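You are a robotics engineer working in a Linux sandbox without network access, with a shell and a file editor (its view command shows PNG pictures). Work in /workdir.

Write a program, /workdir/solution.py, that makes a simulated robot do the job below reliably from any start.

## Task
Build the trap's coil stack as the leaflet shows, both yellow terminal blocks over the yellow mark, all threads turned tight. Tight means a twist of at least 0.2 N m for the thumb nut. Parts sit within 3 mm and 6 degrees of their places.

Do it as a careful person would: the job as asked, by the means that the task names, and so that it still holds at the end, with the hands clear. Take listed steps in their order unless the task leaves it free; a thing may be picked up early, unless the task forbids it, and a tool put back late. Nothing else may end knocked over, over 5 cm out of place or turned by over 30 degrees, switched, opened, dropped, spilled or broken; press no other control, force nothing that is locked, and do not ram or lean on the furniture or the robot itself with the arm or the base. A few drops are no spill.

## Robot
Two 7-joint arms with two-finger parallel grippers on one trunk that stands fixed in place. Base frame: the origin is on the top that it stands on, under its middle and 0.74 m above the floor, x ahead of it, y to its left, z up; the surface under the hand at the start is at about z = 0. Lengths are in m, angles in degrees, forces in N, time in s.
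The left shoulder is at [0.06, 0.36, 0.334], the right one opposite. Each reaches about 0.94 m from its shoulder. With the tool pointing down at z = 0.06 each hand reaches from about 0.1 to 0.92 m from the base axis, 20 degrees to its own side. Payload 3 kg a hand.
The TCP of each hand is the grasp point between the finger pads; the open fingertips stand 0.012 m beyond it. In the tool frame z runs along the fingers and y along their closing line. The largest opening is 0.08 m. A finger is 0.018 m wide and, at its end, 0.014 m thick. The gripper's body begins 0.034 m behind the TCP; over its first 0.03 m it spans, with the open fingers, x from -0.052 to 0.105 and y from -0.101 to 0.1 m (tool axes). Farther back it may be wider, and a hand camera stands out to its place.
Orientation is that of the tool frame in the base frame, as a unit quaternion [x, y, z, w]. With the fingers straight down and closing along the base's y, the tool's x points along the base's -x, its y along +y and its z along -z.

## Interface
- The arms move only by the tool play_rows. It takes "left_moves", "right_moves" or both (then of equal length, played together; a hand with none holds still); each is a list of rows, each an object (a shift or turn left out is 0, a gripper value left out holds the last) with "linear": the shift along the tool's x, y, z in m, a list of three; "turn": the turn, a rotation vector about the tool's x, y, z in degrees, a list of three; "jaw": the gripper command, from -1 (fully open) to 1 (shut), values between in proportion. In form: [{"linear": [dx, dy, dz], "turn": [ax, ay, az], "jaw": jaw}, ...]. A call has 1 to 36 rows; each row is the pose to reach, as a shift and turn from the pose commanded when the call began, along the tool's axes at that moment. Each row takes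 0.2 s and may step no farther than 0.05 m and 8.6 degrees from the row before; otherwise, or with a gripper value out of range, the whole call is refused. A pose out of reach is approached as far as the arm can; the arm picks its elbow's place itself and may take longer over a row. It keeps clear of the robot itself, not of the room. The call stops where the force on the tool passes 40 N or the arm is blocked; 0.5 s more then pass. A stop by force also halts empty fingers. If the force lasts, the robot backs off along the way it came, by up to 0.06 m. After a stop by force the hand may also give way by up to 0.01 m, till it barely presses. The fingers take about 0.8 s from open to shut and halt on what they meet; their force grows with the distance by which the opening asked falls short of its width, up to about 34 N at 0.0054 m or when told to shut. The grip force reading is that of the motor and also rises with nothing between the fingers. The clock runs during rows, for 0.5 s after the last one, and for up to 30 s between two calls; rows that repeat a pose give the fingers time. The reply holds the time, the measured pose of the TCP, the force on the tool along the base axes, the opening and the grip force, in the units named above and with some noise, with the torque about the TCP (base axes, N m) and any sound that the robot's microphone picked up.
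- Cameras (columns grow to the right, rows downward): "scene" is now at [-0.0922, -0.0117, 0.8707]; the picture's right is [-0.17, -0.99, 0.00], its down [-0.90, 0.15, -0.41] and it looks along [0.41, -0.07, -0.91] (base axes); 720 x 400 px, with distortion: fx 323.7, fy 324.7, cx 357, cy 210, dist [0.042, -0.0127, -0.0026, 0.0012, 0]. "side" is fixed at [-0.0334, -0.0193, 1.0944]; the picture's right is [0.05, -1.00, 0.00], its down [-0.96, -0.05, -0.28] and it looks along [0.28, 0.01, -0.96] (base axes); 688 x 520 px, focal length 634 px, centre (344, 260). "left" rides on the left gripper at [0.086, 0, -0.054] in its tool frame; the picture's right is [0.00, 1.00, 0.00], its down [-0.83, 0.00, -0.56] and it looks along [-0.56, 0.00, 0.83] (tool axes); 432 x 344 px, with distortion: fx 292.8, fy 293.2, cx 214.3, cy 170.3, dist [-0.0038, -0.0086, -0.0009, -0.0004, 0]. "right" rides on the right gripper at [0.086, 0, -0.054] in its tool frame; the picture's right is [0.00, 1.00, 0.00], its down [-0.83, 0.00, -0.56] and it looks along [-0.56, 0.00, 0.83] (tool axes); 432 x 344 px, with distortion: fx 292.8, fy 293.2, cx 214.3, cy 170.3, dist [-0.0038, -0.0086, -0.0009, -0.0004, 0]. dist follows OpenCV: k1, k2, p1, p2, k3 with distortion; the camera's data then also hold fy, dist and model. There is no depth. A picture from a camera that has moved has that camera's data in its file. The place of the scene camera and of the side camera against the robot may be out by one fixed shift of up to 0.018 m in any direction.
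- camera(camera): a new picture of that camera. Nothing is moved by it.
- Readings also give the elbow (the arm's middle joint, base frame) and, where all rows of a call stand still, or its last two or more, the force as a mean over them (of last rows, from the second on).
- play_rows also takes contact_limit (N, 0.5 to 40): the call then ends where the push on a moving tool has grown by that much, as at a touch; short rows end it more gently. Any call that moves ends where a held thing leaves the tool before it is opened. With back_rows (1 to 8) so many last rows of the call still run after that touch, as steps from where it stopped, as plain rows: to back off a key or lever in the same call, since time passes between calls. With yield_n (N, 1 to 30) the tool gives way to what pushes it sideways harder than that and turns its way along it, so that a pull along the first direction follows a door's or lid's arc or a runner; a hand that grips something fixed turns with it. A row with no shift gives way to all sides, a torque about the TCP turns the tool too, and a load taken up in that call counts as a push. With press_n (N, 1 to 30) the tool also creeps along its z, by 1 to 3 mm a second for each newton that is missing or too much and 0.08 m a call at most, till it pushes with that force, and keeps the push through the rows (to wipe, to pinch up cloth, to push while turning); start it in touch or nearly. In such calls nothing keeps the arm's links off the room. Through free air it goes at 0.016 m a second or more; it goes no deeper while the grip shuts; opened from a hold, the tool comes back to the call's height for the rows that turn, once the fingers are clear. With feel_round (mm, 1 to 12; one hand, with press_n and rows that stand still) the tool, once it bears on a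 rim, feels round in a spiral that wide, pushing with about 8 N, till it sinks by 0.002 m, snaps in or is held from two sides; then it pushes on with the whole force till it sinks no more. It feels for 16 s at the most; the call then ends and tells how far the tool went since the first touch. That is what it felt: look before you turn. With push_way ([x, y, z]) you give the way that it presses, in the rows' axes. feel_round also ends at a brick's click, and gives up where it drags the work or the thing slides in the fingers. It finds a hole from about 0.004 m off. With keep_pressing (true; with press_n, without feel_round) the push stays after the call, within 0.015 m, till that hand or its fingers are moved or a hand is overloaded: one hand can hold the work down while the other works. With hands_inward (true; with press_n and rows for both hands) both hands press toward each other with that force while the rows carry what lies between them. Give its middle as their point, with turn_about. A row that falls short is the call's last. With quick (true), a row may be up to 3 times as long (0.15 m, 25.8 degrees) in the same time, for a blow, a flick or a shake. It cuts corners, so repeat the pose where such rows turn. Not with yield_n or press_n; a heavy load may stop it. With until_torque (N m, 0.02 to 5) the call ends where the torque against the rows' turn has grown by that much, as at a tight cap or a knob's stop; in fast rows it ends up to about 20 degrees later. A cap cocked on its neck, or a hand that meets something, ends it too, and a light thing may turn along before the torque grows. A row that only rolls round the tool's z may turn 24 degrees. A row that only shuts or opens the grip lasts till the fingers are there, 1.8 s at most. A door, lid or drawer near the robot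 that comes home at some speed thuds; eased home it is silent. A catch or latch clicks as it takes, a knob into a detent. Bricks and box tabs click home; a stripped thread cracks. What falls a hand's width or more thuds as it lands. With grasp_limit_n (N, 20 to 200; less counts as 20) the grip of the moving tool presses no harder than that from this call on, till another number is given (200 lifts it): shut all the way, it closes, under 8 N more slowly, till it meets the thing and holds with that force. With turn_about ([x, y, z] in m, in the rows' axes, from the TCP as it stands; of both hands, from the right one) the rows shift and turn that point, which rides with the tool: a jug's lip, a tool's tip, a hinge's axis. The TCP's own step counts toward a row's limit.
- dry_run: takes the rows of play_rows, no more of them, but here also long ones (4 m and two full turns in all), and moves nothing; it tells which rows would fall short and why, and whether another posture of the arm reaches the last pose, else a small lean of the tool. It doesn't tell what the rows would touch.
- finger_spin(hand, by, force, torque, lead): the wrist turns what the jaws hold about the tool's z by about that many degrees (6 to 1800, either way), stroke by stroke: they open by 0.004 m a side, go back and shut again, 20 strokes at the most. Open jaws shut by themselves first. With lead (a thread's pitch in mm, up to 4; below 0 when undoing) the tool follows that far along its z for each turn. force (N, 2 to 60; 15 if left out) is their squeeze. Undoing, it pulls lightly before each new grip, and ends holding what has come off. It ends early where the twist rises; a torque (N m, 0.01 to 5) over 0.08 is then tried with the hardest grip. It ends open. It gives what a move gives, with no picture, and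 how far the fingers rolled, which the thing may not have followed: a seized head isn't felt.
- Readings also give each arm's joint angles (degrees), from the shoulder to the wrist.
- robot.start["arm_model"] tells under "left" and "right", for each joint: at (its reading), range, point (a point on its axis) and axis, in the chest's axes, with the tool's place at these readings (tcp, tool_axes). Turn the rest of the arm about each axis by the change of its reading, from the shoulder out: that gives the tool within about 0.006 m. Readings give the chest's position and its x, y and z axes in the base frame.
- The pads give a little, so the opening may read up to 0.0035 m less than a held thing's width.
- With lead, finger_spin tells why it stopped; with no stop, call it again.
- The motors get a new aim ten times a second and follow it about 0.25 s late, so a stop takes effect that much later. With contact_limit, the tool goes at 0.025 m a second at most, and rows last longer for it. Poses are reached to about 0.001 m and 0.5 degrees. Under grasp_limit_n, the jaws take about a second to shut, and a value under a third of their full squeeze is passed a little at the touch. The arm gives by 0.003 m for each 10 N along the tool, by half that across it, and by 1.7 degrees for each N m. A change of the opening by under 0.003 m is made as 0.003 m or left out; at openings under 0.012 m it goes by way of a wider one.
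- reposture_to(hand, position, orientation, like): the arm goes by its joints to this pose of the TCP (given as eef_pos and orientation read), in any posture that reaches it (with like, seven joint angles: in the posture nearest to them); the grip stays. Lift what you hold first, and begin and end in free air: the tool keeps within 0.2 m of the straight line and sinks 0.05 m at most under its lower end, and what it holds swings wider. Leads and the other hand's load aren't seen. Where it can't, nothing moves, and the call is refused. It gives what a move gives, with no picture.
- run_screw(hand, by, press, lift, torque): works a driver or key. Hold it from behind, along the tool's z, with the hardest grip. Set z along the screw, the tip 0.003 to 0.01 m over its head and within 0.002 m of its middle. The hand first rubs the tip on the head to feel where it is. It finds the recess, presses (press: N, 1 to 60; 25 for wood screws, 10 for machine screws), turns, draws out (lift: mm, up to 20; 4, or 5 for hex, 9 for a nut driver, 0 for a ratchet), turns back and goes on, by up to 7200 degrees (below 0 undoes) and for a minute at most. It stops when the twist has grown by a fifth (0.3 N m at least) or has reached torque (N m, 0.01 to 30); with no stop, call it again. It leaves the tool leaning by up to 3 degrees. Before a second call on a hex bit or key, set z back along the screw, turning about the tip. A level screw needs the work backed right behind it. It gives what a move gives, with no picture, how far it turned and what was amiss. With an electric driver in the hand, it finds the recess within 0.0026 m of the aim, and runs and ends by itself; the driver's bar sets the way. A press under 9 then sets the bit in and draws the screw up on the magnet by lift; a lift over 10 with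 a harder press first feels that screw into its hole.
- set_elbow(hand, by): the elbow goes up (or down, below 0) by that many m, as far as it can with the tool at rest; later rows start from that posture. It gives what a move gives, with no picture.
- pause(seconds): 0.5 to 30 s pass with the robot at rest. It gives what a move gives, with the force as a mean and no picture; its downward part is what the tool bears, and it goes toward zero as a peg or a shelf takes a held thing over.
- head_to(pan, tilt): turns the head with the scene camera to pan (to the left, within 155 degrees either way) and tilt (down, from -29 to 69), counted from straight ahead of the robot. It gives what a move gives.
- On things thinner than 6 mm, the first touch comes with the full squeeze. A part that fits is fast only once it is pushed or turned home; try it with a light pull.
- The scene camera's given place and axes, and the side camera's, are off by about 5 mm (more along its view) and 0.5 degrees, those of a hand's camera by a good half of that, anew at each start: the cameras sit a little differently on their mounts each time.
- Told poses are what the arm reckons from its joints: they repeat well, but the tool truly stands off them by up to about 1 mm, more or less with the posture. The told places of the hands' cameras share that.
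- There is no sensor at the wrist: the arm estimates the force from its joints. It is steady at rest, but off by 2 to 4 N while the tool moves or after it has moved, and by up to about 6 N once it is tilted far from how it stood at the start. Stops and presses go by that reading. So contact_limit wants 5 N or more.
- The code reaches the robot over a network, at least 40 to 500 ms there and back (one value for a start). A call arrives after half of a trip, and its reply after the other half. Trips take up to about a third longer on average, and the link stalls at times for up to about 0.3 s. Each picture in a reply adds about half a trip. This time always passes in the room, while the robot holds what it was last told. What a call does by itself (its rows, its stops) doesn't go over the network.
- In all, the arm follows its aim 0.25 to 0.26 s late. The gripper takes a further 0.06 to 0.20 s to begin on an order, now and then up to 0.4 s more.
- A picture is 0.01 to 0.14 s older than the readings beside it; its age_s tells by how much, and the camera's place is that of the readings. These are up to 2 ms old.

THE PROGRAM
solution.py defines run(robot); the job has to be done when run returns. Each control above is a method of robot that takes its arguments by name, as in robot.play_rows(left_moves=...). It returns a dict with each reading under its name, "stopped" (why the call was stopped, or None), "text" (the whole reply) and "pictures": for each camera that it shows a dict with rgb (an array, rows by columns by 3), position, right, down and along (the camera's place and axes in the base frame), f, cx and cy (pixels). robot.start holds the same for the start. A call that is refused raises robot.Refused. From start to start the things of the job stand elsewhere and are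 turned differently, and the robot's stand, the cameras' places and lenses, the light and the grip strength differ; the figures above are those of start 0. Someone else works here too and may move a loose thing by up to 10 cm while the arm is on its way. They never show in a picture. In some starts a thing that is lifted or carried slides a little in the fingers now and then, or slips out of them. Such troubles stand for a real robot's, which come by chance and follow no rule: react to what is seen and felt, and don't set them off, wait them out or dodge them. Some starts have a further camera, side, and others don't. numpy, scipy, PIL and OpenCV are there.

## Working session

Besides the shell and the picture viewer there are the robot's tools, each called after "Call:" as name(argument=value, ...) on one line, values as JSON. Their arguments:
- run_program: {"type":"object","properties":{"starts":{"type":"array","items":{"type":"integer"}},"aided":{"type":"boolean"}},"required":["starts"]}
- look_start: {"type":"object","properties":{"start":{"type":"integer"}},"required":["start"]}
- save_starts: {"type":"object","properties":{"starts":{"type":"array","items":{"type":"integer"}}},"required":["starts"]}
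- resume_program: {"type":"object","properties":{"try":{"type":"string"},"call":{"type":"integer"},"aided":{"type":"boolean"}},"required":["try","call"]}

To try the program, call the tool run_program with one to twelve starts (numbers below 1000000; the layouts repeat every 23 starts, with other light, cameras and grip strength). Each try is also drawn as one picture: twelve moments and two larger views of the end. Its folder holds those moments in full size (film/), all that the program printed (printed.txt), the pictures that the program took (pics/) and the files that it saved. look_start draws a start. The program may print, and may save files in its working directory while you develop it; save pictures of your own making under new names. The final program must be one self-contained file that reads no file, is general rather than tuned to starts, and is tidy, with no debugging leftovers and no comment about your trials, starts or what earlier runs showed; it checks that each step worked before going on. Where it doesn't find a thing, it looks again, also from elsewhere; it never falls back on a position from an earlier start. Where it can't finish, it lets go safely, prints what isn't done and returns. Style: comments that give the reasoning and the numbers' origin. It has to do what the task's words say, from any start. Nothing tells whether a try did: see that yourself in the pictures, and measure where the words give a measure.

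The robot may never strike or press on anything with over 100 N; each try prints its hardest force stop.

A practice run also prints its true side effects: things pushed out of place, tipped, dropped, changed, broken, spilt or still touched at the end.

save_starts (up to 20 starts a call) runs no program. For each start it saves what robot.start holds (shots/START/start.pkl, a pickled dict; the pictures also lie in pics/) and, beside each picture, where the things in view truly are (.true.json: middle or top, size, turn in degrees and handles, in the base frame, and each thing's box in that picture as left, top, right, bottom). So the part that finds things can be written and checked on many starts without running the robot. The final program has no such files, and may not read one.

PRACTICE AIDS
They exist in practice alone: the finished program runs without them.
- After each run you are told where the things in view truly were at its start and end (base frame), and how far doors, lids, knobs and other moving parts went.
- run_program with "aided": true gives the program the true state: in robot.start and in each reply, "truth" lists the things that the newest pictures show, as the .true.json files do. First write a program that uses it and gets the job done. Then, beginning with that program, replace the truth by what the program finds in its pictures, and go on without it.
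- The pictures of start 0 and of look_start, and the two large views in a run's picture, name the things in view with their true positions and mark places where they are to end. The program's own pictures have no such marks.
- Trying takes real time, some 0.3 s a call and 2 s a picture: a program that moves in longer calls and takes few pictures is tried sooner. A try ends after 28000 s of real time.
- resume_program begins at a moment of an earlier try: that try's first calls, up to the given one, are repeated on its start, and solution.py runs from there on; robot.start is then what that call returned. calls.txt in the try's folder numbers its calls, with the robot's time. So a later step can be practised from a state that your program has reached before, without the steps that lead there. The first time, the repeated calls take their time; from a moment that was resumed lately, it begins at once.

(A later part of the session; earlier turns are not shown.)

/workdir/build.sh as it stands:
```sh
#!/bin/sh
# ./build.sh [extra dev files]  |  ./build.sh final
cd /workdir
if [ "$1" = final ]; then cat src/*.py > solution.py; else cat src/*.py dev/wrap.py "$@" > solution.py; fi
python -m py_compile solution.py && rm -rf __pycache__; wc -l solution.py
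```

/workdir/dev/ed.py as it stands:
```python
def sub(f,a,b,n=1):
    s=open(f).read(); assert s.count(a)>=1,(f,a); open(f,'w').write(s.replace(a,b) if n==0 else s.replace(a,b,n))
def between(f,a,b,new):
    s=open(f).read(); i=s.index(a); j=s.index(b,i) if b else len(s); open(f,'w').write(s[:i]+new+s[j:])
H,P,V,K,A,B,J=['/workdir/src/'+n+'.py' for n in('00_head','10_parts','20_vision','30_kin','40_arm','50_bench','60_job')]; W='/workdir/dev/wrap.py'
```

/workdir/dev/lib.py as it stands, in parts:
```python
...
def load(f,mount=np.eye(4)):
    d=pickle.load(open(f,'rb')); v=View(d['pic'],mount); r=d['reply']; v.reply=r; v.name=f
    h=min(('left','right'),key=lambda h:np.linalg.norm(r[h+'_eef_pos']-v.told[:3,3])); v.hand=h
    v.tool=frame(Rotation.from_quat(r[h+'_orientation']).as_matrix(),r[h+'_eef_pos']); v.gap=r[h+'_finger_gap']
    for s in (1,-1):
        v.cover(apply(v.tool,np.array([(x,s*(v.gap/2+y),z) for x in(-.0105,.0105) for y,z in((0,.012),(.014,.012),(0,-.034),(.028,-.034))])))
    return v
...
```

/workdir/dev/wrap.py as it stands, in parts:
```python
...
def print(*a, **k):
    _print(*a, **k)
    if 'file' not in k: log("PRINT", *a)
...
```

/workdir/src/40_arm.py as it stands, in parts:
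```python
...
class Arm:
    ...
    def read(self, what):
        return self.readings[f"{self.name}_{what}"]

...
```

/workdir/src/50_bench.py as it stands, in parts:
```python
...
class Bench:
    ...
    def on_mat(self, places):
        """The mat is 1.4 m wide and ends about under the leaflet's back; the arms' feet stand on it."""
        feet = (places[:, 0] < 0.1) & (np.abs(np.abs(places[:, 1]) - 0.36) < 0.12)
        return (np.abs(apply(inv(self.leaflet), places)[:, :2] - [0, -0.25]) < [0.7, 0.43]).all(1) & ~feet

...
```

```bash
cd /workdir && cat > /tmp/e.py <<'EOF'
exec(open('/workdir/dev/ed.py').read())
sub(B,'''        feet = (places[:, 0] < 0.1) & (np.abs(np.abs(places[:, 1]) - 0.36) < 0.12)
''','''        x, y = places[:, 0] - 0.06, np.abs(np.abs(places[:, 1]) - 0.36)
        feet = (np.hypot(x, y) < 0.08) | (x < 0.04) & (y < 0.12)
''')
EOF
python /tmp/e.py; cd dev; cat t_leaf2.py | head -20; (python t_sight.py 0 scene > /tmp/r1.txt 2>&1 &) ; python t_sight.py 1 scene; sleep 10; cat /tmp/r1.txt
```

```text
exec(open('/workdir/dev/lib.py').read())
ims=[]
for s,cam in ((0,'right'),(12,'right'),(1002,'right'),(1002,'scene'),(12,'scene'),(5,'scene')):
    st=pickle.load(open(f'/workdir/shots/{s}/start.pkl','rb'))
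    lf=[t for t in truth(s) if t['name']=='leaflet'][0]; C=level(*lf['centre'][:2],0,lf['yaw'])
    v=View(st['pictures'][cam]); k=2 if cam!='scene' else 3
    im=np.clip(cv2.resize(v.image[:,:,::-1],None,fx=k,fy=k,interpolation=cv2.INTER_CUBIC)*1.5,0,255).astype(np.uint8)
    for (y0,z0,y1,z1),col in (((-.0965,0,.04,.238),(0,255,0)),((-.0965,0,.0375,.265),(0,0,255)),((-.0965,0,.074,.243),(255,0,0))):
        w=.21; cs=np.array([(-w,y0,z0),(w,y0,z0),(w,y1,z1),(-w,y1,z1)]); t=np.linspace(0,1,40)[:,None]
        for j in range(4):
            for u in v.project(apply(C,cs[j]+t*(cs[(j+1)%4]-cs[j]))): cv2.circle(im,tuple((u*k+.5).astype(int)),1,col,-1)
    if cam=='scene':
        c=(v.project(apply(C,np.array([0,0,.13])))*k).astype(int); x=max(c[0]-432,0); y=max(c[1]-344,0); im=im[y:y+688,x:x+864]
    ims.append(im)
mont(ims,'/workdir/pics/m.png',3,.75)
3scene [('MISS', 'thumb nut')]
5scene [('MISS', 'spacer sleeve'), ('MISS', 'thumb nut')]
7scene [('F', 'spacer sleeve', 'lying', 0.36, 'spacer sleeve'), ('MISS', 'spacer sleeve'), ('MISS', 'thumb nut')]
9scene [('MISS', 'spacer sleeve')]
11scene [('MISS', 'thumb nut')]
13scene [('MISS', 'spacer sleeve')]
17scene [('MISS', 'spacer sleeve')]
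19scene [('MISS', 'spacer sleeve')]
21scene [('F', 'thumb nut', '', 0.26, 'ruler')]
35scene [('F', 'spacer sleeve', 'lying', 0.39, 'spacer sleeve'), ('F', 'spacer sleeve', '', 0.36, 'spacer sleeve'), ('F', 'glass cell', '', 0.35, 'glass cell'), ('F', 'spacer sleeve', '', 0.32, 'spacer sleeve'), ('F', 'spacer sleeve', '', 0.3, 'spacer sleeve'), ('MISS', 'glass cell'), ('MISS', 'spacer sleeve'), ('MISS', 'spacer sleeve'), ('MISS', 'spacer sleeve'), ('MISS', 'spacer sleeve')]
58scene [('F', 'glass cell', '', 0.38, 'glass cell'), ('MISS', 'glass cell')]
1001scene [('F', 'spacer sleeve', 'lying', 0.37, 'spacer sleeve'), ('F', 'glass cell', '', 0.26, '[-0.05  0.29]'), ('MISS', 'spacer sleeve')]
3.813422997792562 5.504825592041016 [(('blue coil', 'ok'), 15), (('cell cradle', 'ok'), 15), (('clamp plate', 'ok'), 15), (('glass cell', 'false'), 3), (('glass cell', 'miss'), 2), (('glass cell', 'ok'), 13), (('red coil', 'ok'), 15), (('spacer sleeve', 'false'), 6), (('spacer sleeve', 'miss'), 11), (('spacer sleeve', 'ok'), 47), (('thumb nut', 'false'), 1), (('thumb nut', 'miss'), 4), (('thumb nut', 'ok'), 55)]
{'cell cradle': array([0.28, 0.75, 0.79]), 'blue coil': array([0.35, 0.6 , 0.62]), 'clamp plate': array([0.23, 0.37, 0.52]), 'red coil': array([0.27, 0.53, 0.57]), 'spacer sleeve': array([0.25, 0.43, 0.51]), 'glass cell': array([0.36, 0.47, 0.54]), 'thumb nut': array([0.23, 0.32, 0.36])}
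2scene [('MISS', 'spacer sleeve')]
4scene [('F', 'spacer sleeve', 'lying', 0.24, 'spacer sleeve'), ('MISS', 'spacer sleeve')]
6scene [('F', 'glass cell', '', 0.25, 'spacer sleeve'), ('MISS', 'spacer sleeve'), ('MISS', 'spacer sleeve')]
8scene [('F', 'spacer sleeve', 'lying', 0.39, 'spacer sleeve'), ('MISS', 'clamp plate'), ('MISS', 'spacer sleeve'), ('MISS', 'thumb nut')]
10scene [('F', 'spacer sleeve', '', 0.39, 'spacer sleeve'), ('F', 'spacer sleeve', '', 0.35, 'spacer sleeve'), ('MISS', 'spacer sleeve'), ('MISS', 'spacer sleeve'), ('MISS', 'spacer sleeve')]
16scene [('MISS', 'blue coil'), ('MISS', 'thumb nut')]
22scene [('MISS', 'red coil')]
1000scene [('MISS', 'thumb nut'), ('MISS', 'thumb nut')]
1002scene [('MISS', 'spacer sleeve')]
4.0582918375730515 5.634051084518433 [(('blue coil', 'miss'), 1), (('blue coil', 'ok'), 15), (('cell cradle', 'ok'), 16), (('clamp plate', 'miss'), 1), (('clamp plate', 'ok'), 15), (('glass cell', 'false'), 1), (('glass cell', 'ok'), 16), (('red coil', 'miss'), 1), (('red coil', 'ok'), 15), (('spacer sleeve', 'false'), 4), (('spacer sleeve', 'miss'), 9), (('spacer sleeve', 'ok'), 53), (('thumb nut', 'miss'), 4), (('thumb nut', 'ok'), 58)]
{'cell cradle': array([0.72, 0.79, 0.8 ]), 'blue coil': array([0.53, 0.57, 0.6 ]), 'clamp plate': array([0.22, 0.45, 0.58]), 'red coil': array([0.42, 0.51, 0.55]), 'glass cell': array([0.37, 0.49, 0.61]), 'spacer sleeve': array([0.28, 0.39, 0.49]), 'thumb nut': array([0.23, 0.29, 0.36])}
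```

```bash
cd /workdir && ./build.sh
```

```text
1585 solution.py
```

Call:
run_program(starts=[4,1,0,5,6,7,9,10,11,12,13,16])

```text
start 4: the program ran to its end; ended at 3124 s after 1404 calls; force stops 9, the hardest at 61 N; side effects: none; picture: runs/014_start4/film.png
truly, at the start (base frame, m): red coil middle [0.141, -0.054, 0.011], turned -81.0 degrees; blue coil middle [0.422, -0.293, 0.011], turned -166.0 degrees; cell cradle middle [0.431, 0.172, 0.008], turned -171.0 degrees; glass cell middle [0.558, 0.279, 0.011], turned -158.0 degrees; clamp plate middle [0.529, -0.484, 0.01], turned -137.0 degrees; spacer sleeve middle [0.417, 0.084, 0.014], turned 32.0 degrees; spacer sleeve middle [0.369, 0.36, 0.014], turned 127.0 degrees; spacer sleeve middle [0.228, 0.366, 0.014], turned -21.0 degrees; spacer sleeve middle [0.291, 0.091, 0.014], turned -21.0 degrees; thumb nut middle [0.245, -0.211, 0.008], turned 1.0 degrees; thumb nut middle [0.282, -0.453, 0.008], turned -83.0 degrees; thumb nut middle [0.295, -0.199, 0.008], turned 153.0 degrees; leaflet middle [0.64, -0.106, 0.133], turned -88.0 degrees; tape measure middle [0.69, -0.58, 0.033], turned -70.0 degrees; ruler middle [0.7, 0.4, 0.002], turned -86.0 degrees
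truly, at the end (base frame, m): red coil middle [0.35, -0.051, 0.025], turned -90.0 degrees; blue coil middle [0.351, -0.05, 0.08], turned -90.0 degrees; cell cradle middle [0.35, -0.051, 0.044], turned -90.0 degrees; glass cell middle [0.349, -0.05, 0.052], turned 90.0 degrees; clamp plate middle [0.351, -0.05, 0.1], turned -90.0 degrees; spacer sleeve middle [0.386, -0.097, 0.055], turned 46.0 degrees; spacer sleeve middle [0.314, -0.003, 0.055], turned 142.0 degrees; spacer sleeve middle [0.314, -0.096, 0.055], turned 53.0 degrees; spacer sleeve middle [0.386, -0.003, 0.055], turned -39.0 degrees; thumb nut middle [0.386, -0.097, 0.103], turned 3.0 degrees; thumb nut middle [0.386, -0.003, 0.103], turned -123.0 degrees; thumb nut middle [0.314, -0.003, 0.103], turned 155.0 degrees; thumb nut middle [0.314, -0.097, 0.104], turned -79.0 degrees
truly, parts that move: stapler arm turns from 0 (shut) to 9 (open) degrees: -0 at the start, -0 to -0 on the way, -0 at the end
 again: a nut did not come tight: the force on the tool changed by as much as was asked; the commanded pose is now the measured one.
Trying again: no thumb nut was found.
Looking from elsewhere: the right arm was stopped on its way: stopped (right hand): the force on the tool passed its limit at 40 N (the readings are from after the stop); the commanded pose is now the measured one.
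Looking from elsewhere: the right arm was stopped on its way: stopped (right hand): the force on the tool passed its limit at 40 N (the readings are from after the stop); the commanded pose is now the measured one.
Looking from elsewhere: the right arm was stopped on its way: stopped (right hand): the force on the tool passed its limit at 40 N (the readings are from after the stop); the commanded pose is now the measured one.
Trying again: no thumb nut was found.
Looking from elsewhere: the right arm was stopped on its way: stopped (right hand): the force on the tool passed its limit at 40 N (the readings are from after the stop); the commanded pose is now the measured one.
Looking from elsewhere: the right arm was stopped on its way: stopped (right hand): the force on the tool passed its limit at 40 N (the readings are from after the stop); the commanded pose is now the measured one.
Looking from elsewhere: the right arm was stopped on its way: stopped (right hand): the force on the tool passed its limit at 40 N (the readings are from after the stop); the commanded pose is now the measured one.
Trying again: no thumb nut was found.
Trying again: no thumb nut was found.
Looking from elsewhere: the right arm was stopped on its way: stopped (right hand): the force on the tool passed its limit at 40 N (the readings are from after the stop); the commanded pose is now the measured one.
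Looking from elsewhere: the right arm was stopped on its way: stopped (right hand): the force on the tool passed its limit at 40 N (the readings are from after the stop); the commanded pose is now the measured one.
Looking from elsewhere: the right arm was stopped on its way: stopped (right hand): the force on the tool passed its limit at 61 N (the readings are from after the stop); the commanded pose is now the measured one.
Trying again: no thumb nut was found.
Trying again: no thumb nut was found.
Trying again: no thumb nut was found.
Trying again: no thumb nut was found.
Trying again: no thumb nut was found.
Giving up: the thumb nut could not be put on.
Not put on: thumb nut.
end t=3124 real=3893

start 1: the program ran to its end; ended at 949 s after 309 calls; force stops 0; side effects: none; picture: runs/014_start1/film.png
truly, at the start (base frame, m): red coil middle [0.378, 0.259, 0.011], turned -27.0 degrees; blue coil middle [0.502, -0.258, 0.011], turned 85.0 degrees; cell cradle middle [0.151, 0.054, 0.008], turned -107.0 degrees; glass cell middle [0.49, 0.412, 0.011], turned -120.0 degrees; clamp plate middle [0.17, -0.167, 0.01], turned 20.0 degrees; spacer sleeve middle [0.507, 0.17, 0.014], turned -79.0 degrees; spacer sleeve middle [0.275, 0.322, 0.014], turned 120.0 degrees; spacer sleeve middle [0.298, 0.389, 0.014], turned -172.0 degrees; spacer sleeve middle [0.359, 0.486, 0.014], turned -129.0 degrees; thumb nut middle [0.299, -0.074, 0.008], turned 156.0 degrees; thumb nut middle [0.342, -0.307, 0.008], turned 14.0 degrees; thumb nut middle [0.172, -0.343, 0.008], turned 174.0 degrees; thumb nut middle [0.384, -0.378, 0.008], turned -140.0 degrees; leaflet middle [0.644, 0.046, 0.133], turned -94.0 degrees; ruler middle [0.7, 0.5, 0.002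], turned -86.0 degrees
truly, at the end (base frame, m): red coil middle [0.349, 0.05, 0.025], turned -90.0 degrees; blue coil middle [0.35, 0.049, 0.08], turned -90.0 degrees; cell cradle middle [0.351, 0.049, 0.044], turned -90.0 degrees; glass cell middle [0.351, 0.049, 0.052], turned -89.0 degrees; clamp plate middle [0.351, 0.05, 0.1], turned 90.0 degrees; spacer sleeve middle [0.386, 0.003, 0.055], turned -112.0 degrees; spacer sleeve middle [0.385, 0.097, 0.055], turned 108.0 degrees; spacer sleeve middle [0.314, 0.096, 0.055], turned -158.0 degrees; spacer sleeve middle [0.315, 0.003, 0.055], turned 22.0 degrees; thumb nut middle [0.314, 0.097, 0.103], turned 157.0 degrees; thumb nut middle [0.386, 0.003, 0.103], turned 5.0 degrees; thumb nut middle [0.172, -0.343, 0.008], turned 174.0 degrees; thumb nut middle [0.386, 0.097, 0.103], turned -75.0 degrees
Trying again: the blue coil slipped out of the fingers.
Trying again: no way was found for the left arm.
Trying again: no way was found for the left arm.
Trying again: no way was found for the left arm.
Trying again: no way was found for the left arm.
Trying again: no way was found for the left arm.
Trying again: no way was found for the left arm.
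Trying again: no way was found for the left arm.
Trying again: no way was found for the left arm.
Trying again: no way was found for the left arm.
Trying again: no way was found for the left arm.
Trying again: no way was found for the right arm.
Trying again: no way was found for the right arm.
Giving up: the thumb nut could not be put on.
Not put on: thumb nut.
end t=949 real=1656

start 0: the program ran to its end; ended at 1137 s after 299 calls; force stops 0; side effects: none; picture: runs/014_start0/film.png
truly, at the start (base frame, m): red coil middle [0.19, 0.079, 0.011], turned 177.0 degrees; blue coil middle [0.46, -0.211, 0.011], turned -102.0 degrees; cell cradle middle [0.396, 0.139, 0.008], turned -87.0 degrees; glass cell middle [0.329, 0.37, 0.011], turned 140.0 degrees; clamp plate middle [0.18, -0.159, 0.01], turned -74.0 degrees; spacer sleeve middle [0.113, 0.217, 0.014], turned 60.0 degrees; spacer sleeve middle [0.184, 0.161, 0.014], turned -23.0 degrees; spacer sleeve middle [0.452, 0.248, 0.014], turned -130.0 degrees; spacer sleeve middle [0.247, 0.258, 0.014], turned -50.0 degrees; thumb nut middle [0.361, -0.48, 0.008], turned -22.0 degrees; thumb nut middle [0.318, -0.237, 0.008], turned 8.0 degrees; thumb nut middle [0.503, -0.369, 0.008], turned -6.0 degrees; thumb nut middle [0.372, -0.331, 0.008], turned 15.0 degrees; leaflet middle [0.661, -0.055, 0.133], turned -89.0 degrees
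truly, at the end (base frame, m): red coil middle [0.35, -0.049, 0.025], turned -90.0 degrees; blue coil middle [0.349, -0.049, 0.08], turned -90.0 degrees; cell cradle middle [0.35, -0.049, 0.044], turned -90.0 degrees; glass cell middle [0.35, -0.05, 0.052], turned 90.0 degrees; clamp plate middle [0.35, -0.051, 0.1], turned -90.0 degrees; spacer sleeve middle [0.314, -0.003, 0.055], turned 77.0 degrees; spacer sleeve middle [0.386, -0.003, 0.055], turned -83.0 degrees; spacer sleeve middle [0.314, -0.097, 0.055], turned -175.0 degrees; spacer sleeve middle [0.386, -0.097, 0.055], turned -65.0 degrees; thumb nut middle [0.314, -0.097, 0.103], turned 11.0 degrees; thumb nut middle [0.386, -0.097, 0.103], turned -28.0 degrees; thumb nut middle [0.386, -0.003, 0.103], turned -45.0 degrees; thumb nut middle [0.314, -0.003, 0.103], turned -25.0 degrees
The red coil did not go on; aiming anew.
Trying again: the cell cradle slipped out of the fingers.
The glass cell did not go on; aiming anew.
The glass cell did not go on; aiming anew.
The glass cell did not go on; aiming anew.
Trying again: the glass cell does not go on.
Trying again: the spacer sleeve is not where it was.
The blue coil did not go on; aiming anew.
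The stack is built and its four nuts are tight.
end t=1137 real=1929

start 5: the program ran to its end; ended at 1091 s after 285 calls; force stops 0; side effects: none; picture: runs/014_start5/film.png
truly, at the start (base frame, m): red coil middle [0.137, 0.026, 0.011], turned 108.0 degrees; blue coil middle [0.538, -0.402, 0.011], turned -103.0 degrees; cell cradle middle [0.465, 0.184, 0.008], turned -178.0 degrees; glass cell middle [0.235, 0.217, 0.011], turned 160.0 degrees; clamp plate middle [0.438, -0.234, 0.01], turned 120.0 degrees; spacer sleeve middle [0.334, 0.215, 0.014], turned 97.0 degrees; spacer sleeve middle [0.32, 0.303, 0.014], turned 124.0 degrees; spacer sleeve middle [0.164, 0.297, 0.014], turned -178.0 degrees; spacer sleeve middle [0.553, 0.357, 0.014], turned 55.0 degrees; thumb nut middle [0.127, -0.127, 0.008], turned 95.0 degrees; thumb nut middle [0.223, -0.092, 0.008], turned -128.0 degrees; thumb nut middle [0.24, -0.502, 0.008], turned 4.0 degrees; thumb nut middle [0.328, -0.37, 0.008], turned -134.0 degrees; leaflet middle [0.658, -0.004, 0.133], turned -88.0 degrees; ruler middle [0.7, 0.4, 0.002], turned -86.0 degrees
truly, at the end (base frame, m): red coil middle [0.35, -0.05, 0.025], turned -90.0 degrees; blue coil middle [0.35, -0.051, 0.08], turned -90.0 degrees; cell cradle middle [0.35, -0.049, 0.044], turned -90.0 degrees; glass cell middle [0.35, -0.05, 0.052], turned 90.0 degrees; clamp plate middle [0.349, -0.049, 0.1], turned 90.0 degrees; spacer sleeve middle [0.385, -0.097, 0.055], turned 37.0 degrees; spacer sleeve middle [0.386, -0.003, 0.055], turned 80.0 degrees; spacer sleeve middle [0.314, -0.097, 0.055], turned 125.0 degrees; spacer sleeve middle [0.314, -0.003, 0.055], turned 26.0 degrees; thumb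 nut middle [0.314, -0.003, 0.103], turned 129.0 degrees; thumb nut middle [0.386, -0.003, 0.103], turned -110.0 degrees; thumb nut middle [0.314, -0.097, 0.103], turned -98.0 degrees; thumb nut middle [0.386, -0.097, 0.103], turned -98.0 degrees
Trying again: no way was found for the right arm.
Trying again: the right arm fell short of its aim.
Trying again: the right arm fell short of its aim.
Trying again: the right arm fell short of its aim.
Trying again: no way was found for the right arm.
Trying again: no way was found for the right arm.
Trying again: no way was found for the right arm.
Trying again: no way was found for the right arm.
Trying again: the thumb nut needs another grip.
The stack is built and its four nuts are tight.
end t=1090 real=1855

start 6: the program ran to its end; ended at 1126 s after 272 calls; force stops 1, the hardest at 40 N; side effects: none; picture: runs/014_start6/film.png
truly, at the start (base frame, m): red coil middle [0.216, 0.258, 0.011], turned -101.0 degrees; blue coil middle [0.46, -0.216, 0.011], turned -56.0 degrees; cell cradle middle [0.357, 0.352, 0.008], turned -98.0 degrees; glass cell middle [0.535, 0.418, 0.011], turned 158.0 degrees; clamp plate middle [0.12, -0.143, 0.01], turned -26.0 degrees; spacer sleeve middle [0.327, 0.189, 0.014], turned -159.0 degrees; spacer sleeve middle [0.219, 0.439, 0.014], turned 151.0 degrees; spacer sleeve middle [0.214, 0.393, 0.014], turned 73.0 degrees; spacer sleeve middle [0.301, 0.448, 0.014], turned 141.0 degrees; thumb nut middle [0.344, -0.249, 0.008], turned 166.0 degrees; thumb nut middle [0.286, -0.156, 0.008], turned -90.0 degrees; thumb nut middle [0.16, -0.028, 0.008], turned 47.0 degrees; thumb nut middle [0.208, -0.36, 0.008], turned 95.0 degrees; leaflet middle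 [0.597, 0.109, 0.133], turned -91.0 degrees
truly, at the end (base frame, m): red coil middle [0.351, 0.05, 0.025], turned -90.0 degrees; blue coil middle [0.35, 0.05, 0.08], turned -90.0 degrees; cell cradle middle [0.351, 0.049, 0.044], turned -90.0 degrees; glass cell middle [0.351, 0.05, 0.052], turned 90.0 degrees; clamp plate middle [0.35, 0.05, 0.1], turned 90.0 degrees; spacer sleeve middle [0.386, 0.003, 0.055], turned 156.0 degrees; spacer sleeve middle [0.314, 0.097, 0.055], turned -149.0 degrees; spacer sleeve middle [0.314, 0.003, 0.055], turned 89.0 degrees; spacer sleeve middle [0.386, 0.097, 0.055], turned 96.0 degrees; thumb nut middle [0.386, 0.003, 0.103], turned -165.0 degrees; thumb nut middle [0.386, 0.097, 0.103], turned -107.0 degrees; thumb nut middle [0.314, 0.097, 0.103], turned -2.0 degrees; thumb nut middle [0.314, 0.003, 0.103], turned 74.0 degrees
Trying again: the fingers met something over the cell cradle.
Trying again: the cell cradle is not where it was.
Trying again: no way was found for the right arm.
Trying again: neither arm can reach the spacer sleeve.
The stack is built and its four nuts are tight.
end t=1126 real=1868

start 7: the program ran to its end; ended at 1209 s after 333 calls; force stops 0; side effects: none; picture: runs/014_start7/film.png
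truly, at the start (base frame, m): red coil middle [0.174, -0.062, 0.011], turned -150.0 degrees; blue coil middle [0.466, -0.512, 0.011], turned 137.0 degrees; cell cradle middle [0.433, 0.047, 0.008], turned -130.0 degrees; glass cell middle [0.145, 0.151, 0.011], turned -74.0 degrees; clamp plate middle [0.304, -0.334, 0.01], turned 27.0 degrees; spacer sleeve middle [0.247, 0.072, 0.014], turned -36.0 degrees; spacer sleeve middle [0.485, 0.268, 0.014], turned -126.0 degrees; spacer sleeve middle [0.266, 0.215, 0.014], turned 113.0 degrees; spacer sleeve middle [0.189, 0.263, 0.014], turned 142.0 degrees; thumb nut middle [0.301, -0.636, 0.008], turned -139.0 degrees; thumb nut middle [0.193, -0.269, 0.008], turned -6.0 degrees; thumb nut middle [0.188, -0.571, 0.008], turned -171.0 degrees; leaflet middle [0.634, -0.2, 0.133], turned -86.0 degrees
truly, at the end (base frame, m): red coil middle [0.351, -0.15, 0.025], turned -90.0 degrees; blue coil middle [0.351, -0.149, 0.08], turned -90.0 degrees; cell cradle middle [0.351, -0.149, 0.044], turned -90.0 degrees; glass cell middle [0.35, -0.149, 0.052], turned -90.0 degrees; clamp plate middle [0.351, -0.15, 0.1], turned 90.0 degrees; spacer sleeve middle [0.386, -0.197, 0.055], turned -51.0 degrees; spacer sleeve middle [0.314, -0.103, 0.055], turned -126.0 degrees; spacer sleeve middle [0.386, -0.103, 0.055], turned 38.0 degrees; spacer sleeve middle [0.314, -0.197, 0.055], turned 19.0 degrees; thumb nut middle [0.314, -0.103, 0.103], turned -151.0 degrees; thumb nut middle [0.386, -0.197, 0.103], turned 34.0 degrees; thumb nut middle [0.314, -0.197, 0.103], turned -109.0 degrees; thumb nut middle [0.386, -0.103, 0.103], turned -89.0 degrees
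Trying again: the glass cell cannot go on as it is held.
Trying again: the spacer sleeve slipped out of the fingers.
Trying again: the thumb nut slipped out of the fingers.
Trying again: the thumb nut needs another grip.
Trying again: no way was found for the right arm.
The stack is built and its four nuts are tight.
end t=1209 real=1962

start 9: the program ran to its end; ended at 1261 s after 349 calls; force stops 0; side effects: none; picture: runs/014_start9/film.png
truly, at the start (base frame, m): red coil middle [0.132, 0.184, 0.011], turned -135.0 degrees; blue coil middle [0.439, -0.205, 0.011], turned 120.0 degrees; cell cradle middle [0.305, 0.669, 0.008], turned 123.0 degrees; glass cell middle [0.342, 0.431, 0.011], turned -149.0 degrees; clamp plate middle [0.335, -0.056, 0.01], turned 176.0 degrees; spacer sleeve middle [0.501, 0.473, 0.014], turned -147.0 degrees; spacer sleeve middle [0.412, 0.449, 0.014], turned -35.0 degrees; spacer sleeve middle [0.151, 0.563, 0.014], turned 48.0 degrees; spacer sleeve middle [0.467, 0.408, 0.014], turned -42.0 degrees; thumb nut middle [0.437, -0.057, 0.008], turned 115.0 degrees; thumb nut middle [0.224, 0.017, 0.008], turned 176.0 degrees; thumb nut middle [0.475, 0.067, 0.008], turned -2.0 degrees; thumb nut middle [0.311, -0.154, 0.008], turned 141.0 degrees; leaflet middle [0.654, 0.166, 0.133], turned -91.0 degrees; ruler middle [0.7, 0.6, 0.002], turned -86.0 degrees
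truly, at the end (base frame, m): red coil middle [0.351, 0.15, 0.025], turned -90.0 degrees; blue coil middle [0.351, 0.15, 0.08], turned -90.0 degrees; cell cradle middle [0.35, 0.151, 0.044], turned 90.0 degrees; glass cell middle [0.35, 0.15, 0.052], turned -90.0 degrees; clamp plate middle [0.351, 0.15, 0.1], turned -90.0 degrees; spacer sleeve middle [0.385, 0.104, 0.055], turned 153.0 degrees; spacer sleeve middle [0.314, 0.198, 0.055], turned -109.0 degrees; spacer sleeve middle [0.314, 0.103, 0.055], turned 92.0 degrees; spacer sleeve middle [0.386, 0.198, 0.055], turned -56.0 degrees; thumb nut middle [0.386, 0.103, 0.103], turned 3.0 degrees; thumb nut middle [0.314, 0.197, 0.103], turned -93.0 degrees; thumb nut middle [0.386, 0.197, 0.103], turned -21.0 degrees; thumb nut middle [0.314, 0.103, 0.103], turned 85.0 degrees
truly, parts that move: stapler arm turns from 0 (shut) to 9 (open) degrees: -0 at the start, -0 to -0 on the way, -0 at the end
Trying again: no way was found for the left arm.
Trying again: the jaws shut to 0 mm, which is not a spacer sleeve.
Trying again: the spacer sleeve is not where it was.
Trying again: no way was found for the left arm.
Trying again: the spacer sleeve cannot go on as it is held.
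The stack is built and its four nuts are tight.
end t=1261 real=1959

start 10: the program ran to its end; ended at 1177 s after 319 calls; force stops 0; side effects: none; picture: runs/014_start10/film.png
truly, at the start (base frame, m): red coil middle [0.251, 0.322, 0.011], turned 125.0 degrees; blue coil middle [0.187, 0.099, 0.011], turned -73.0 degrees; cell cradle middle [0.415, 0.417, 0.008], turned -16.0 degrees; glass cell middle [0.358, 0.544, 0.011], turned -179.0 degrees; clamp plate middle [0.057, -0.192, 0.01], turned -166.0 degrees; spacer sleeve middle [0.44, 0.662, 0.014], turned 129.0 degrees; spacer sleeve middle [0.255, 0.5, 0.014], turned 118.0 degrees; spacer sleeve middle [0.458, 0.323, 0.014], turned -150.0 degrees; spacer sleeve middle [0.425, 0.542, 0.014], turned -151.0 degrees; thumb nut middle [0.41, 0.021, 0.008], turned 10.0 degrees; thumb nut middle [0.385, -0.098, 0.008], turned -12.0 degrees; thumb nut middle [0.418, -0.178, 0.008], turned -139.0 degrees; thumb nut middle [0.549, -0.193, 0.008], turned 132.0 degrees; leaflet middle [0.624, 0.183, 0.133], turned -87.0 degrees
truly, at the end (base frame, m): red coil middle [0.35, 0.15, 0.025], turned -90.0 degrees; blue coil middle [0.35, 0.15, 0.08], turned -90.0 degrees; cell cradle middle [0.351, 0.149, 0.044], turned -90.0 degrees; glass cell middle [0.351, 0.15, 0.052], turned 90.0 degrees; clamp plate middle [0.35, 0.15, 0.1], turned 90.0 degrees; spacer sleeve middle [0.387, 0.103, 0.055], turned 25.0 degrees; spacer sleeve middle [0.314, 0.103, 0.055], turned -62.0 degrees; spacer sleeve middle [0.314, 0.197, 0.055], turned -135.0 degrees; spacer sleeve middle [0.386, 0.197, 0.055], turned 165.0 degrees; thumb nut middle [0.314, 0.103, 0.103], turned -57.0 degrees; thumb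 nut middle [0.386, 0.103, 0.103], turned -55.0 degrees; thumb nut middle [0.314, 0.197, 0.103], turned -91.0 degrees; thumb nut middle [0.386, 0.197, 0.103], turned 165.0 degrees
Trying again: the spacer sleeve needs another grip.
Trying again: the clamp plate is not where it was.
Trying again: the clamp plate is not where it was.
Trying again: the clamp plate is not where it was.
Trying again: the clamp plate is not where it was.
Looking from elsewhere: no way was found for the left arm.
Trying again: no way was found for the left arm.
The stack is built and its four nuts are tight.
end t=1177 real=1947

start 11: the program ran to its end; ended at 875 s after 334 calls; force stops 0; side effects: none; picture: runs/014_start11/film.png
truly, at the start (base frame, m): red coil middle [0.075, 0.186, 0.011], turned 141.0 degrees; blue coil middle [0.342, -0.374, 0.011], turned -41.0 degrees; cell cradle middle [0.409, 0.226, 0.008], turned -57.0 degrees; glass cell middle [0.287, 0.38, 0.011], turned -144.0 degrees; clamp plate middle [0.162, 0.023, 0.01], turned 2.0 degrees; spacer sleeve middle [0.457, 0.006, 0.014], turned -43.0 degrees; spacer sleeve middle [0.301, 0.128, 0.014], turned 58.0 degrees; spacer sleeve middle [0.32, 0.083, 0.014], turned 87.0 degrees; spacer sleeve middle [0.256, 0.105, 0.014], turned -148.0 degrees; thumb nut middle [0.178, -0.134, 0.008], turned -33.0 degrees; thumb nut middle [0.218, -0.528, 0.008], turned 38.0 degrees; thumb nut middle [0.167, -0.369, 0.008], turned 101.0 degrees; thumb nut middle [0.327, -0.208, 0.008], turned 152.0 degrees; leaflet middle [0.624, -0.022, 0.133], turned -94.0 degrees; ruler middle [0.7, 0.4, 0.002], turned -86.0 degrees
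truly, at the end (base frame, m): red coil middle [0.351, -0.049, 0.025], turned -90.0 degrees; blue coil middle [0.35, -0.051, 0.08], turned -90.0 degrees; cell cradle middle [0.349, -0.049, 0.044], turned -90.0 degrees; glass cell middle [0.349, -0.05, 0.052], turned 90.0 degrees; clamp plate middle [0.349, -0.051, 0.1], turned 90.0 degrees; spacer sleeve middle [0.314, -0.097, 0.055], turned -44.0 degrees; spacer sleeve middle [0.386, -0.003, 0.055], turned 7.0 degrees; spacer sleeve middle [0.314, -0.003, 0.055], turned 52.0 degrees; spacer sleeve middle [0.386, -0.097, 0.055], turned 173.0 degrees; thumb nut middle [0.314, -0.003, 0.103], turned -71.0 degrees; thumb nut middle [0.218, -0.528, 0.008], turned 38.0 degrees; thumb nut middle [0.167, -0.369, 0.008], turned 101.0 degrees; thumb nut middle [0.386, -0.097, 0.103], turned 148.0 degrees
Trying again: the right arm fell short of its aim.
Trying again: neither arm can reach the spacer sleeve.
Trying again: neither arm can reach the spacer sleeve.
Trying again: the spacer sleeve is not where it was.
Trying again: the spacer sleeve is not where it was.
Trying again: no way was found for the left arm.
Trying again: no way was found for the left arm.
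Trying again: no way was found for the left arm.
Trying again: no way was found for the left arm.
Trying again: no way was found for the left arm.
Trying again: no way was found for the left arm.
Trying again: no way was found for the left arm.
Trying again: no way was found for the left arm.
Trying again: no way was found for the right arm.
Trying again: no way was found for the right arm.
Trying again: no way was found for the right arm.
Trying again: no way was found for the right arm.
Giving up: the thumb nut could not be put on.
Not put on: thumb nut, thumb nut.
end t=875 real=1495

start 12: the program ran to its end; ended at 10 s after 5 calls; force stops 4, the hardest at 43 N; side effects: none; picture: runs/014_start12/film.png
truly, at the start (base frame, m): red coil middle [0.468, 0.365, 0.011], turned -57.0 degrees; blue coil middle [0.21, -0.167, 0.011], turned -106.0 degrees; cell cradle middle [0.652, 0.249, 0.008], turned 65.0 degrees; glass cell middle [0.55, 0.649, 0.011], turned 65.0 degrees; clamp plate middle [-0.107, -0.097, 0.01], turned 121.0 degrees; spacer sleeve middle [0.504, 0.128, 0.014], turned -57.0 degrees; spacer sleeve middle [0.51, 0.522, 0.014], turned -20.0 degrees; spacer sleeve middle [0.591, 0.401, 0.014], turned 24.0 degrees; spacer sleeve middle [0.69, 0.395, 0.014], turned -77.0 degrees; thumb nut middle [0.42, 0.035, 0.008], turned -76.0 degrees; thumb nut middle [0.128, -0.102, 0.008], turned -93.0 degrees; thumb nut middle [0.008, 0.163, 0.008], turned 44.0 degrees; thumb nut middle [0.179, 0.232, 0.008], turned -93.0 degrees; leaflet middle [0.493, -0.156, 0.133], turned -136.0 degrees
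truly, at the end (base frame, m): red coil middle [0.468, 0.365, 0.011], turned -57.0 degrees; blue coil middle [0.21, -0.167, 0.011], turned -106.0 degrees; cell cradle middle [0.652, 0.249, 0.008], turned 65.0 degrees; glass cell middle [0.55, 0.649, 0.011], turned 65.0 degrees; clamp plate middle [-0.107, -0.097, 0.01], turned 121.0 degrees; spacer sleeve middle [0.504, 0.128, 0.014], turned -57.0 degrees; spacer sleeve middle [0.51, 0.522, 0.014], turned -20.0 degrees; spacer sleeve middle [0.591, 0.401, 0.014], turned 24.0 degrees; spacer sleeve middle [0.69, 0.395, 0.014], turned -77.0 degrees; thumb nut middle [0.42, 0.035, 0.008], turned -76.0 degrees; thumb nut middle [0.128, -0.102, 0.008], turned -93.0 degrees; thumb nut middle [0.008, 0.163, 0.008], turned 44.0 degrees; thumb nut middle [0.179, 0.232, 0.008], turned -93.0 degrees
Giving up: the right arm was stopped on its way: stopped (right hand): the force on the tool passed its limit at 40 N (the readings are from after the stop); the commanded pose is now the measured one.
While standing down: the right arm was stopped on its way: stopped (right hand): the force on the tool passed its limit at 40 N (the readings are from after the stop); the commanded pose is now the measured one.
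While standing down: the right arm was stopped on its way: stopped (right hand): the force on the tool passed its limit at 43 N (the readings are from after the stop); the commanded pose is now the measured one.
While standing down: the right arm was stopped on its way: stopped (right hand): the force on the tool passed its limit at 40 N (the readings are from after the stop); the commanded pose is now the measured one.
Not put on: red coil, cell cradle, glass cell, spacer sleeve, spacer sleeve, spacer sleeve, spacer sleeve, blue coil, clamp plate, thumb nut, thumb nut, thumb nut, thumb nut.
end t=9 real=10

start 13: the program ran to its end; ended at 1226 s after 327 calls; force stops 0; side effects: none; picture: runs/014_start13/film.png
truly, at the start (base frame, m): red coil middle [0.099, 0.164, 0.011], turned 24.0 degrees; blue coil middle [0.477, -0.362, 0.011], turned -175.0 degrees; cell cradle middle [0.35, 0.193, 0.008], turned -99.0 degrees; glass cell middle [0.343, 0.362, 0.011], turned 53.0 degrees; clamp plate middle [0.133, -0.146, 0.01], turned 166.0 degrees; spacer sleeve middle [0.177, 0.48, 0.014], turned -56.0 degrees; spacer sleeve middle [0.23, 0.076, 0.014], turned 45.0 degrees; spacer sleeve middle [0.243, 0.006, 0.014], turned 13.0 degrees; spacer sleeve middle [0.514, 0.313, 0.014], turned 63.0 degrees; thumb nut middle [0.266, -0.263, 0.008], turned -142.0 degrees; thumb nut middle [0.337, -0.213, 0.008], turned -65.0 degrees; thumb nut middle [0.213, -0.333, 0.008], turned -68.0 degrees; thumb nut middle [0.346, -0.338, 0.008], turned -162.0 degrees; leaflet middle [0.58, -0.052, 0.133], turned -98.0 degrees; ruler middle [0.7, 0.4, 0.002], turned -86.0 degrees; tape measure middle [0.69, -0.58, 0.033], turned -70.0 degrees
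truly, at the end (base frame, m): red coil middle [0.35, -0.05, 0.025], turned -90.0 degrees; blue coil middle [0.351, -0.05, 0.08], turned -90.0 degrees; cell cradle middle [0.35, -0.049, 0.044], turned -90.0 degrees; glass cell middle [0.349, -0.05, 0.052], turned 90.0 degrees; clamp plate middle [0.349, -0.051, 0.1], turned -90.0 degrees; spacer sleeve middle [0.314, -0.097, 0.055], turned 2.0 degrees; spacer sleeve middle [0.387, -0.097, 0.055], turned 37.0 degrees; spacer sleeve middle [0.386, -0.003, 0.055], turned -6.0 degrees; spacer sleeve middle [0.314, -0.002, 0.055], turned 55.0 degrees; thumb nut middle [0.314, -0.003, 0.103], turned 145.0 degrees; thumb nut middle [0.386, -0.003, 0.103], turned 10.0 degrees; thumb nut middle [0.314, -0.097, 0.103], turned -106.0 degrees; thumb nut middle [0.386, -0.097, 0.103], turned 92.0 degrees
Trying again: the jaws shut to 0 mm, which is not a spacer sleeve.
Trying again: the spacer sleeve is not where it was.
The spacer sleeve did not go on; aiming anew.
The spacer sleeve did not go on; aiming anew.
The spacer sleeve did not go on; aiming anew.
Trying again: the spacer sleeve does not go on.
Trying again: no way was found for the left arm.
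Trying again: no way was found for the left arm.
Trying again: no way was found for the left arm.
Trying again: no way was found for the left arm.
The stack is built and its four nuts are tight.
end t=1225 real=2083

start 16: the program ran to its end; ended at 1226 s after 321 calls; force stops 0; side effects: none; picture: runs/014_start16/film.png
truly, at the start (base frame, m): red coil middle [0.132, -0.164, 0.011], turned 138.0 degrees; blue coil middle [0.196, -0.464, 0.011], turned -33.0 degrees; cell cradle middle [0.413, 0.04, 0.008], turned 127.0 degrees; glass cell middle [0.165, 0.257, 0.011], turned -20.0 degrees; clamp plate middle [0.459, -0.566, 0.01], turned 146.0 degrees; spacer sleeve middle [0.486, 0.27, 0.014], turned -132.0 degrees; spacer sleeve middle [0.241, 0.362, 0.014], turned 56.0 degrees; spacer sleeve middle [0.278, 0.04, 0.014], turned 83.0 degrees; spacer sleeve middle [0.207, -0.007, 0.014], turned -132.0 degrees; thumb nut middle [0.284, -0.289, 0.008], turned -68.0 degrees; thumb nut middle [0.225, -0.586, 0.008], turned 44.0 degrees; thumb nut middle [0.482, -0.419, 0.008], turned 80.0 degrees; thumb nut middle [0.334, -0.349, 0.008], turned -128.0 degrees; leaflet middle [0.61, -0.092, 0.133], turned -91.0 degrees; ruler middle [0.7, 0.3, 0.002], turned -86.0 degrees
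truly, at the end (base frame, m): red coil middle [0.35, -0.15, 0.025], turned -90.0 degrees; blue coil middle [0.35, -0.149, 0.08], turned -90.0 degrees; cell cradle middle [0.35, -0.149, 0.044], turned 90.0 degrees; glass cell middle [0.35, -0.149, 0.052], turned -90.0 degrees; clamp plate middle [0.35, -0.149, 0.1], turned -90.0 degrees; spacer sleeve middle [0.315, -0.103, 0.055], turned -148.0 degrees; spacer sleeve middle [0.314, -0.197, 0.055], turned 44.0 degrees; spacer sleeve middle [0.386, -0.197, 0.055], turned 23.0 degrees; spacer sleeve middle [0.386, -0.103, 0.055], turned -161.0 degrees; thumb nut middle [0.386, -0.103, 0.103], turned 11.0 degrees; thumb nut middle [0.314, -0.197, 0.103], turned -44.0 degrees; thumb nut middle [0.386, -0.197, 0.103], turned 170.0 degrees; thumb nut middle [0.314, -0.103, 0.103], turned -151.0 degrees
Trying again: the right arm fell short of its aim.
Trying again: the right arm fell short of its aim.
Trying again: no way was found for the left arm.
Trying again: no way was found for the right arm.
The stack is built and its four nuts are tight.
end t=1225 real=2040
```

```bash
cd /workdir; echo ---12; cut -c1-220 runs/014_start12/log.txt | head -12; python - <<'EOF'
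import pickle
st=pickle.load(open('/workdir/shots/12/start.pkl','rb'))
for k in st:
    if k not in('pictures','text','arm_model'): print(k,st[k])
EOF
echo ---4; grep -n "finger\|PRINT" runs/014_start4/log.txt | cut -c1-250 | head -16; grep -B2 "passed its limit" runs/014_start4/log.txt | grep repost | cut -c1-200 | head -20
```

```text
---12
[   2.3|     2] #1 repost l  p=[366.6 360.  642.9] F=[-1.5, 0.5, -0.9] gap=80.0/0.0 dq=0.8 q=[  0. -35.   0. 105.   0. 110. -45.]  
[   4.7|     5] #2 repost r  p=[ 541.  -168.8  549.4] F=[-0.6, 0.1, -1.3] gap=80.0/0.1 dq=44.7 q=[  0. -35.   0. 105.   0. 110. -45.]  stopped: the force on the tool passed its limit at 40 N (the readings are from after 
[   4.7|     5] PRINT Giving up: the right arm was stopped on its way: stopped (right hand): the force on the tool passed its limit at 40 N (the readings are from after the stop); the commanded pose is now the measured o
[   6.3|     6] #3 repost r  p=[ 526.7 -181.6  559.4] F=[-2.0, 2.1, -0.5] gap=80.0/0.0 dq=40.8 q=[  0. -35.   0. 105.   0. 110. -45.]  stopped: the force on the tool passed its limit at 40 N (the readings are from after 
[   6.3|     6] PRINT While standing down: the right arm was stopped on its way: stopped (right hand): the force on the tool passed its limit at 40 N (the readings are from after the stop); the commanded pose is now the 
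[   7.9|     8] #4 repost r  p=[ 504.8 -201.8  572.2] F=[-0.8, 1.9, 0.5] gap=80.0/0.1 dq=35.3 q=[  0. -35.   0. 105.   0. 110. -45.]  stopped: the force on the tool passed its limit at 43 N (the readings are from after t
[   7.9|     8] PRINT While standing down: the right arm was stopped on its way: stopped (right hand): the force on the tool passed its limit at 43 N (the readings are from after the stop); the commanded pose is now the 
[   9.4|    10] #5 repost r  p=[ 489.8 -215.7  581.3] F=[-0.3, 0.7, 0.7] gap=80.0/0.1 dq=30.5 q=[  0. -35.   0. 105.   0. 110. -45.]  stopped: the force on the tool passed its limit at 40 N (the readings are from after t
[   9.4|    10] PRINT While standing down: the right arm was stopped on its way: stopped (right hand): the force on the tool passed its limit at 40 N (the readings are from after the stop); the commanded pose is now the 
[   9.4|    10] PRINT Not put on: red coil, cell cradle, glass cell, spacer sleeve, spacer sleeve, spacer sleeve, spacer sleeve, blue coil, clamp plate, thumb nut, thumb nut, thumb nut, thumb nut.
[   9.4|    10] PRINT end t=9 real=10
stopped None
time_s 0.0
left_eef_pos [0.3921, 0.5252, 0.3022]
left_orientation [0.0, 1.0, 0.0, 0.0]
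left_contact_force [0.0, 0.0, 0.0]
left_wrist_torque [0.0, 0.0, 0.0]
left_finger_gap 0.08
left_finger_force 0.0
left_joint angles [-27.3, -29.6, 0.9, 152.6, 0.5, 56.9, -26.9]
left_elbow [-0.014, 0.3199, 0.6501]
right_eef_pos [0.5613, 0.094, 0.3754]
right_orientation [0.0, 1.0, 0.001, -0.001]
right_contact_force [0.0, 0.0, 0.0]
right_wrist_torque [0.0, 0.0, 0.0]
right_finger_gap 0.08
right_finger_force 0.1
right_joint angles [40.4, 22.3, 2.2, 81.8, -0.7, 76.0, 42.6]
right_elbow [0.2072, -0.2309, 0.595]
chest position [-0.0001, 0.0, 0.334]
chest axes [[1.0, -0.0002, 0.0], [0.0002, 1.0, 0.0], [0.0, 0.0, 1.0]]
head pan, tilt [7.3, 67.2]
---4
273:[ 365.9|   654] #187 finger l {'by': 1800, 'force': 15, 'torque': 0.3, 'lead': 1.0} p=[386.2 -96.1 115.9] F=[-1.3, -1.4, -1.4] gap=37.6/0.0  1060.0 
274:[ 427.2|   798] #188 finger l {'by': 1800, 'force': 15, 'torque': 0.3, 'lead': 1.0} p=[386.4 -95.8 113.3] F=[-1.3, -0.5, -2.9] gap=37.6/0.0  900.0 
275:[ 471.3|   912] #189 finger l {'by': 1800, 'force': 15, 'torque': 0.3, 'lead': 1.0} p=[386.4 -96.  112. ] F=[-1.5, -1.2, -1.4] gap=37.6/0.1  223.0 the twist at the wrist rose to the torque asked for
301:[ 555.3|  1022] #206 finger l {'by': 1800, 'force': 15, 'torque': 0.3, 'lead': 1.0} p=[314.   -2.3 114.8] F=[-0.4, 0.9, 0.2] gap=39.4/0.0  960.0 
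302:[ 617.3|  1150] #207 finger l {'by': 1800, 'force': 15, 'torque': 0.3, 'lead': 1.0} p=[314.7  -1.4 113. ] F=[-0.9, -0.9, 0.6] gap=39.8/0.1  900.0 
303:[ 653.4|  1245] #208 finger l {'by': 1800, 'force': 15, 'torque': 0.3, 'lead': 1.0} p=[313.7  -1.9 112.4] F=[-1.7, -1.4, -1.9] gap=37.8/0.1  326.0 the twist at the wrist rose to the torque asked for
317:[ 666.8|  1264] PRINT Trying again: the thumb nut needs another grip.
340:[ 750.8|  1392] #231 finger r {'by': 1800, 'force': 15, 'torque': 0.3, 'lead': 1.0} p=[385.5  -2.8 114.1] F=[-0.1, 0.2, -0.1] gap=39.8/0.0  1000.0 
341:[ 812.5|  1516] #232 finger r {'by': 1800, 'force': 15, 'torque': 0.3, 'lead': 1.0} p=[385.1  -2.1 111.4] F=[0.3, 0.7, 0.0] gap=37.6/0.0  890.0 
342:[ 848.6|  1605] #233 finger r {'by': 1800, 'force': 15, 'torque': 0.3, 'lead': 1.0} p=[385.9  -2.5 111.2] F=[0.2, 0.7, -1.8] gap=37.1/0.1  325.0 the twist at the wrist rose to the torque asked for
353:[ 857.9|  1618] PRINT Trying again: the thumb nut needs another grip.
358:[ 863.1|  1625] PRINT Trying again: the thumb nut needs another grip.
381:[ 946.2|  1740] #255 finger r {'by': 1800, 'force': 15, 'torque': 0.3, 'lead': 1.0} p=[313.3 -96.6 112.8] F=[-0.2, -0.6, -0.8] gap=37.8/0.0  1000.0 
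382:[1007.4|  1829] #256 finger r {'by': 1800, 'force': 15, 'torque': 0.3, 'lead': 1.0} p=[313.5 -96.5 109.1] F=[-0.8, 1.1, -1.1] gap=37.8/0.1  900.0 
383:[1049.4|  1883] #257 finger r {'by': 1800, 'force': 15, 'torque': 0.3, 'lead': 1.0} p=[313.2 -96.3 122.3] F=[-1.2, 0.1, 0.9] gap=79.7/0.0  180.0 TOUCH
384:[1049.4|  1883] PRINT Trying again: a nut did not come tight: the force on the tool changed by as much as was asked; the commanded pose is now the measured one.
[1381.3|  2197] #446 repost r  p=[ 650.6 -412.9  268. ] F=[-2.4, 1.4, -1.2] gap=79.7/0.1 dq=22.7 q=[ -31.   27.    1.   91.   -0.   62. -180.]  stopped: the force on the tool passed its limit at 40 N 
[1382.5|  2198] #447 repost r  p=[ 651.  -415.2  268.8] F=[-2.3, 2.8, 0.9] gap=79.7/0.0 dq=22.8 q=[ -31.   27.    1.   91.   -0.   62. -180.]  stopped: the force on the tool passed its limit at 40 N (
[1383.6|  2199] #448 repost r  p=[ 651.4 -419.3  267.4] F=[0.4, 0.4, 1.0] gap=79.7/0.1 dq=23.3 q=[ -31.   27.    1.   91.   -0.   62. -180.]  stopped: the force on the tool passed its limit at 40 N (t
[1724.7|  2536] #632 repost r  p=[ 588.8 -179.4  348.6] F=[-0.8, -1.3, -0.9] gap=79.7/0.1 dq=0.3 q=[  17.    1.    2.  115.    0.   64. -101.]  
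[1726.5|  2537] #633 repost r  p=[ 675.  -390.7  319.3] F=[0.2, -0.6, 1.8] gap=79.7/0.0 dq=42.9 q=[ -35.   27.    6.   91.   -3.   62. -179.]  stopped: the force on the tool passed its limit at 40 N (
[1727.8|  2539] #634 repost r  p=[ 672.5 -393.8  316.2] F=[-0.4, 0.1, -0.4] gap=79.7/0.2 dq=50.9 q=[-14.  14.   3. 113.  -1.  64. -83.]  stopped: the force on the tool passed its limit at 40 N (the re
[1729.2|  2541] #635 repost r  p=[ 668.3 -416.1  320.4] F=[-1.9, 0.2, -0.6] gap=79.7/0.1 dq=44.7 q=[-18.  -0. -15. 117.   8.  45. -85.]  stopped: the force on the tool passed its limit at 40 N (the re
[2162.2|  2955] #874 repost r  p=[ 650.6 -416.2  269.2] F=[-0.7, 1.0, 1.7] gap=79.7/0.1 dq=22.4 q=[ -27.   27.   -4.   91.    2.   62. -182.]  stopped: the force on the tool passed its limit at 40 N (
[2163.4|  2956] #875 repost r  p=[ 651.8 -423.1  268.8] F=[-0.1, 1.6, 0.6] gap=79.7/0.1 dq=23.2 q=[ -31.   27.    1.   91.   -0.   62. -180.]  stopped: the force on the tool passed its limit at 40 N (
[2164.7|  2957] #876 repost r  p=[ 652.8 -433.1  268.2] F=[-0.9, 0.8, 0.5] gap=79.7/0.0 dq=23.5 q=[ -31.   27.    1.   91.   -0.   62. -180.]  stopped: the force on the tool passed its limit at 61 N (
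```

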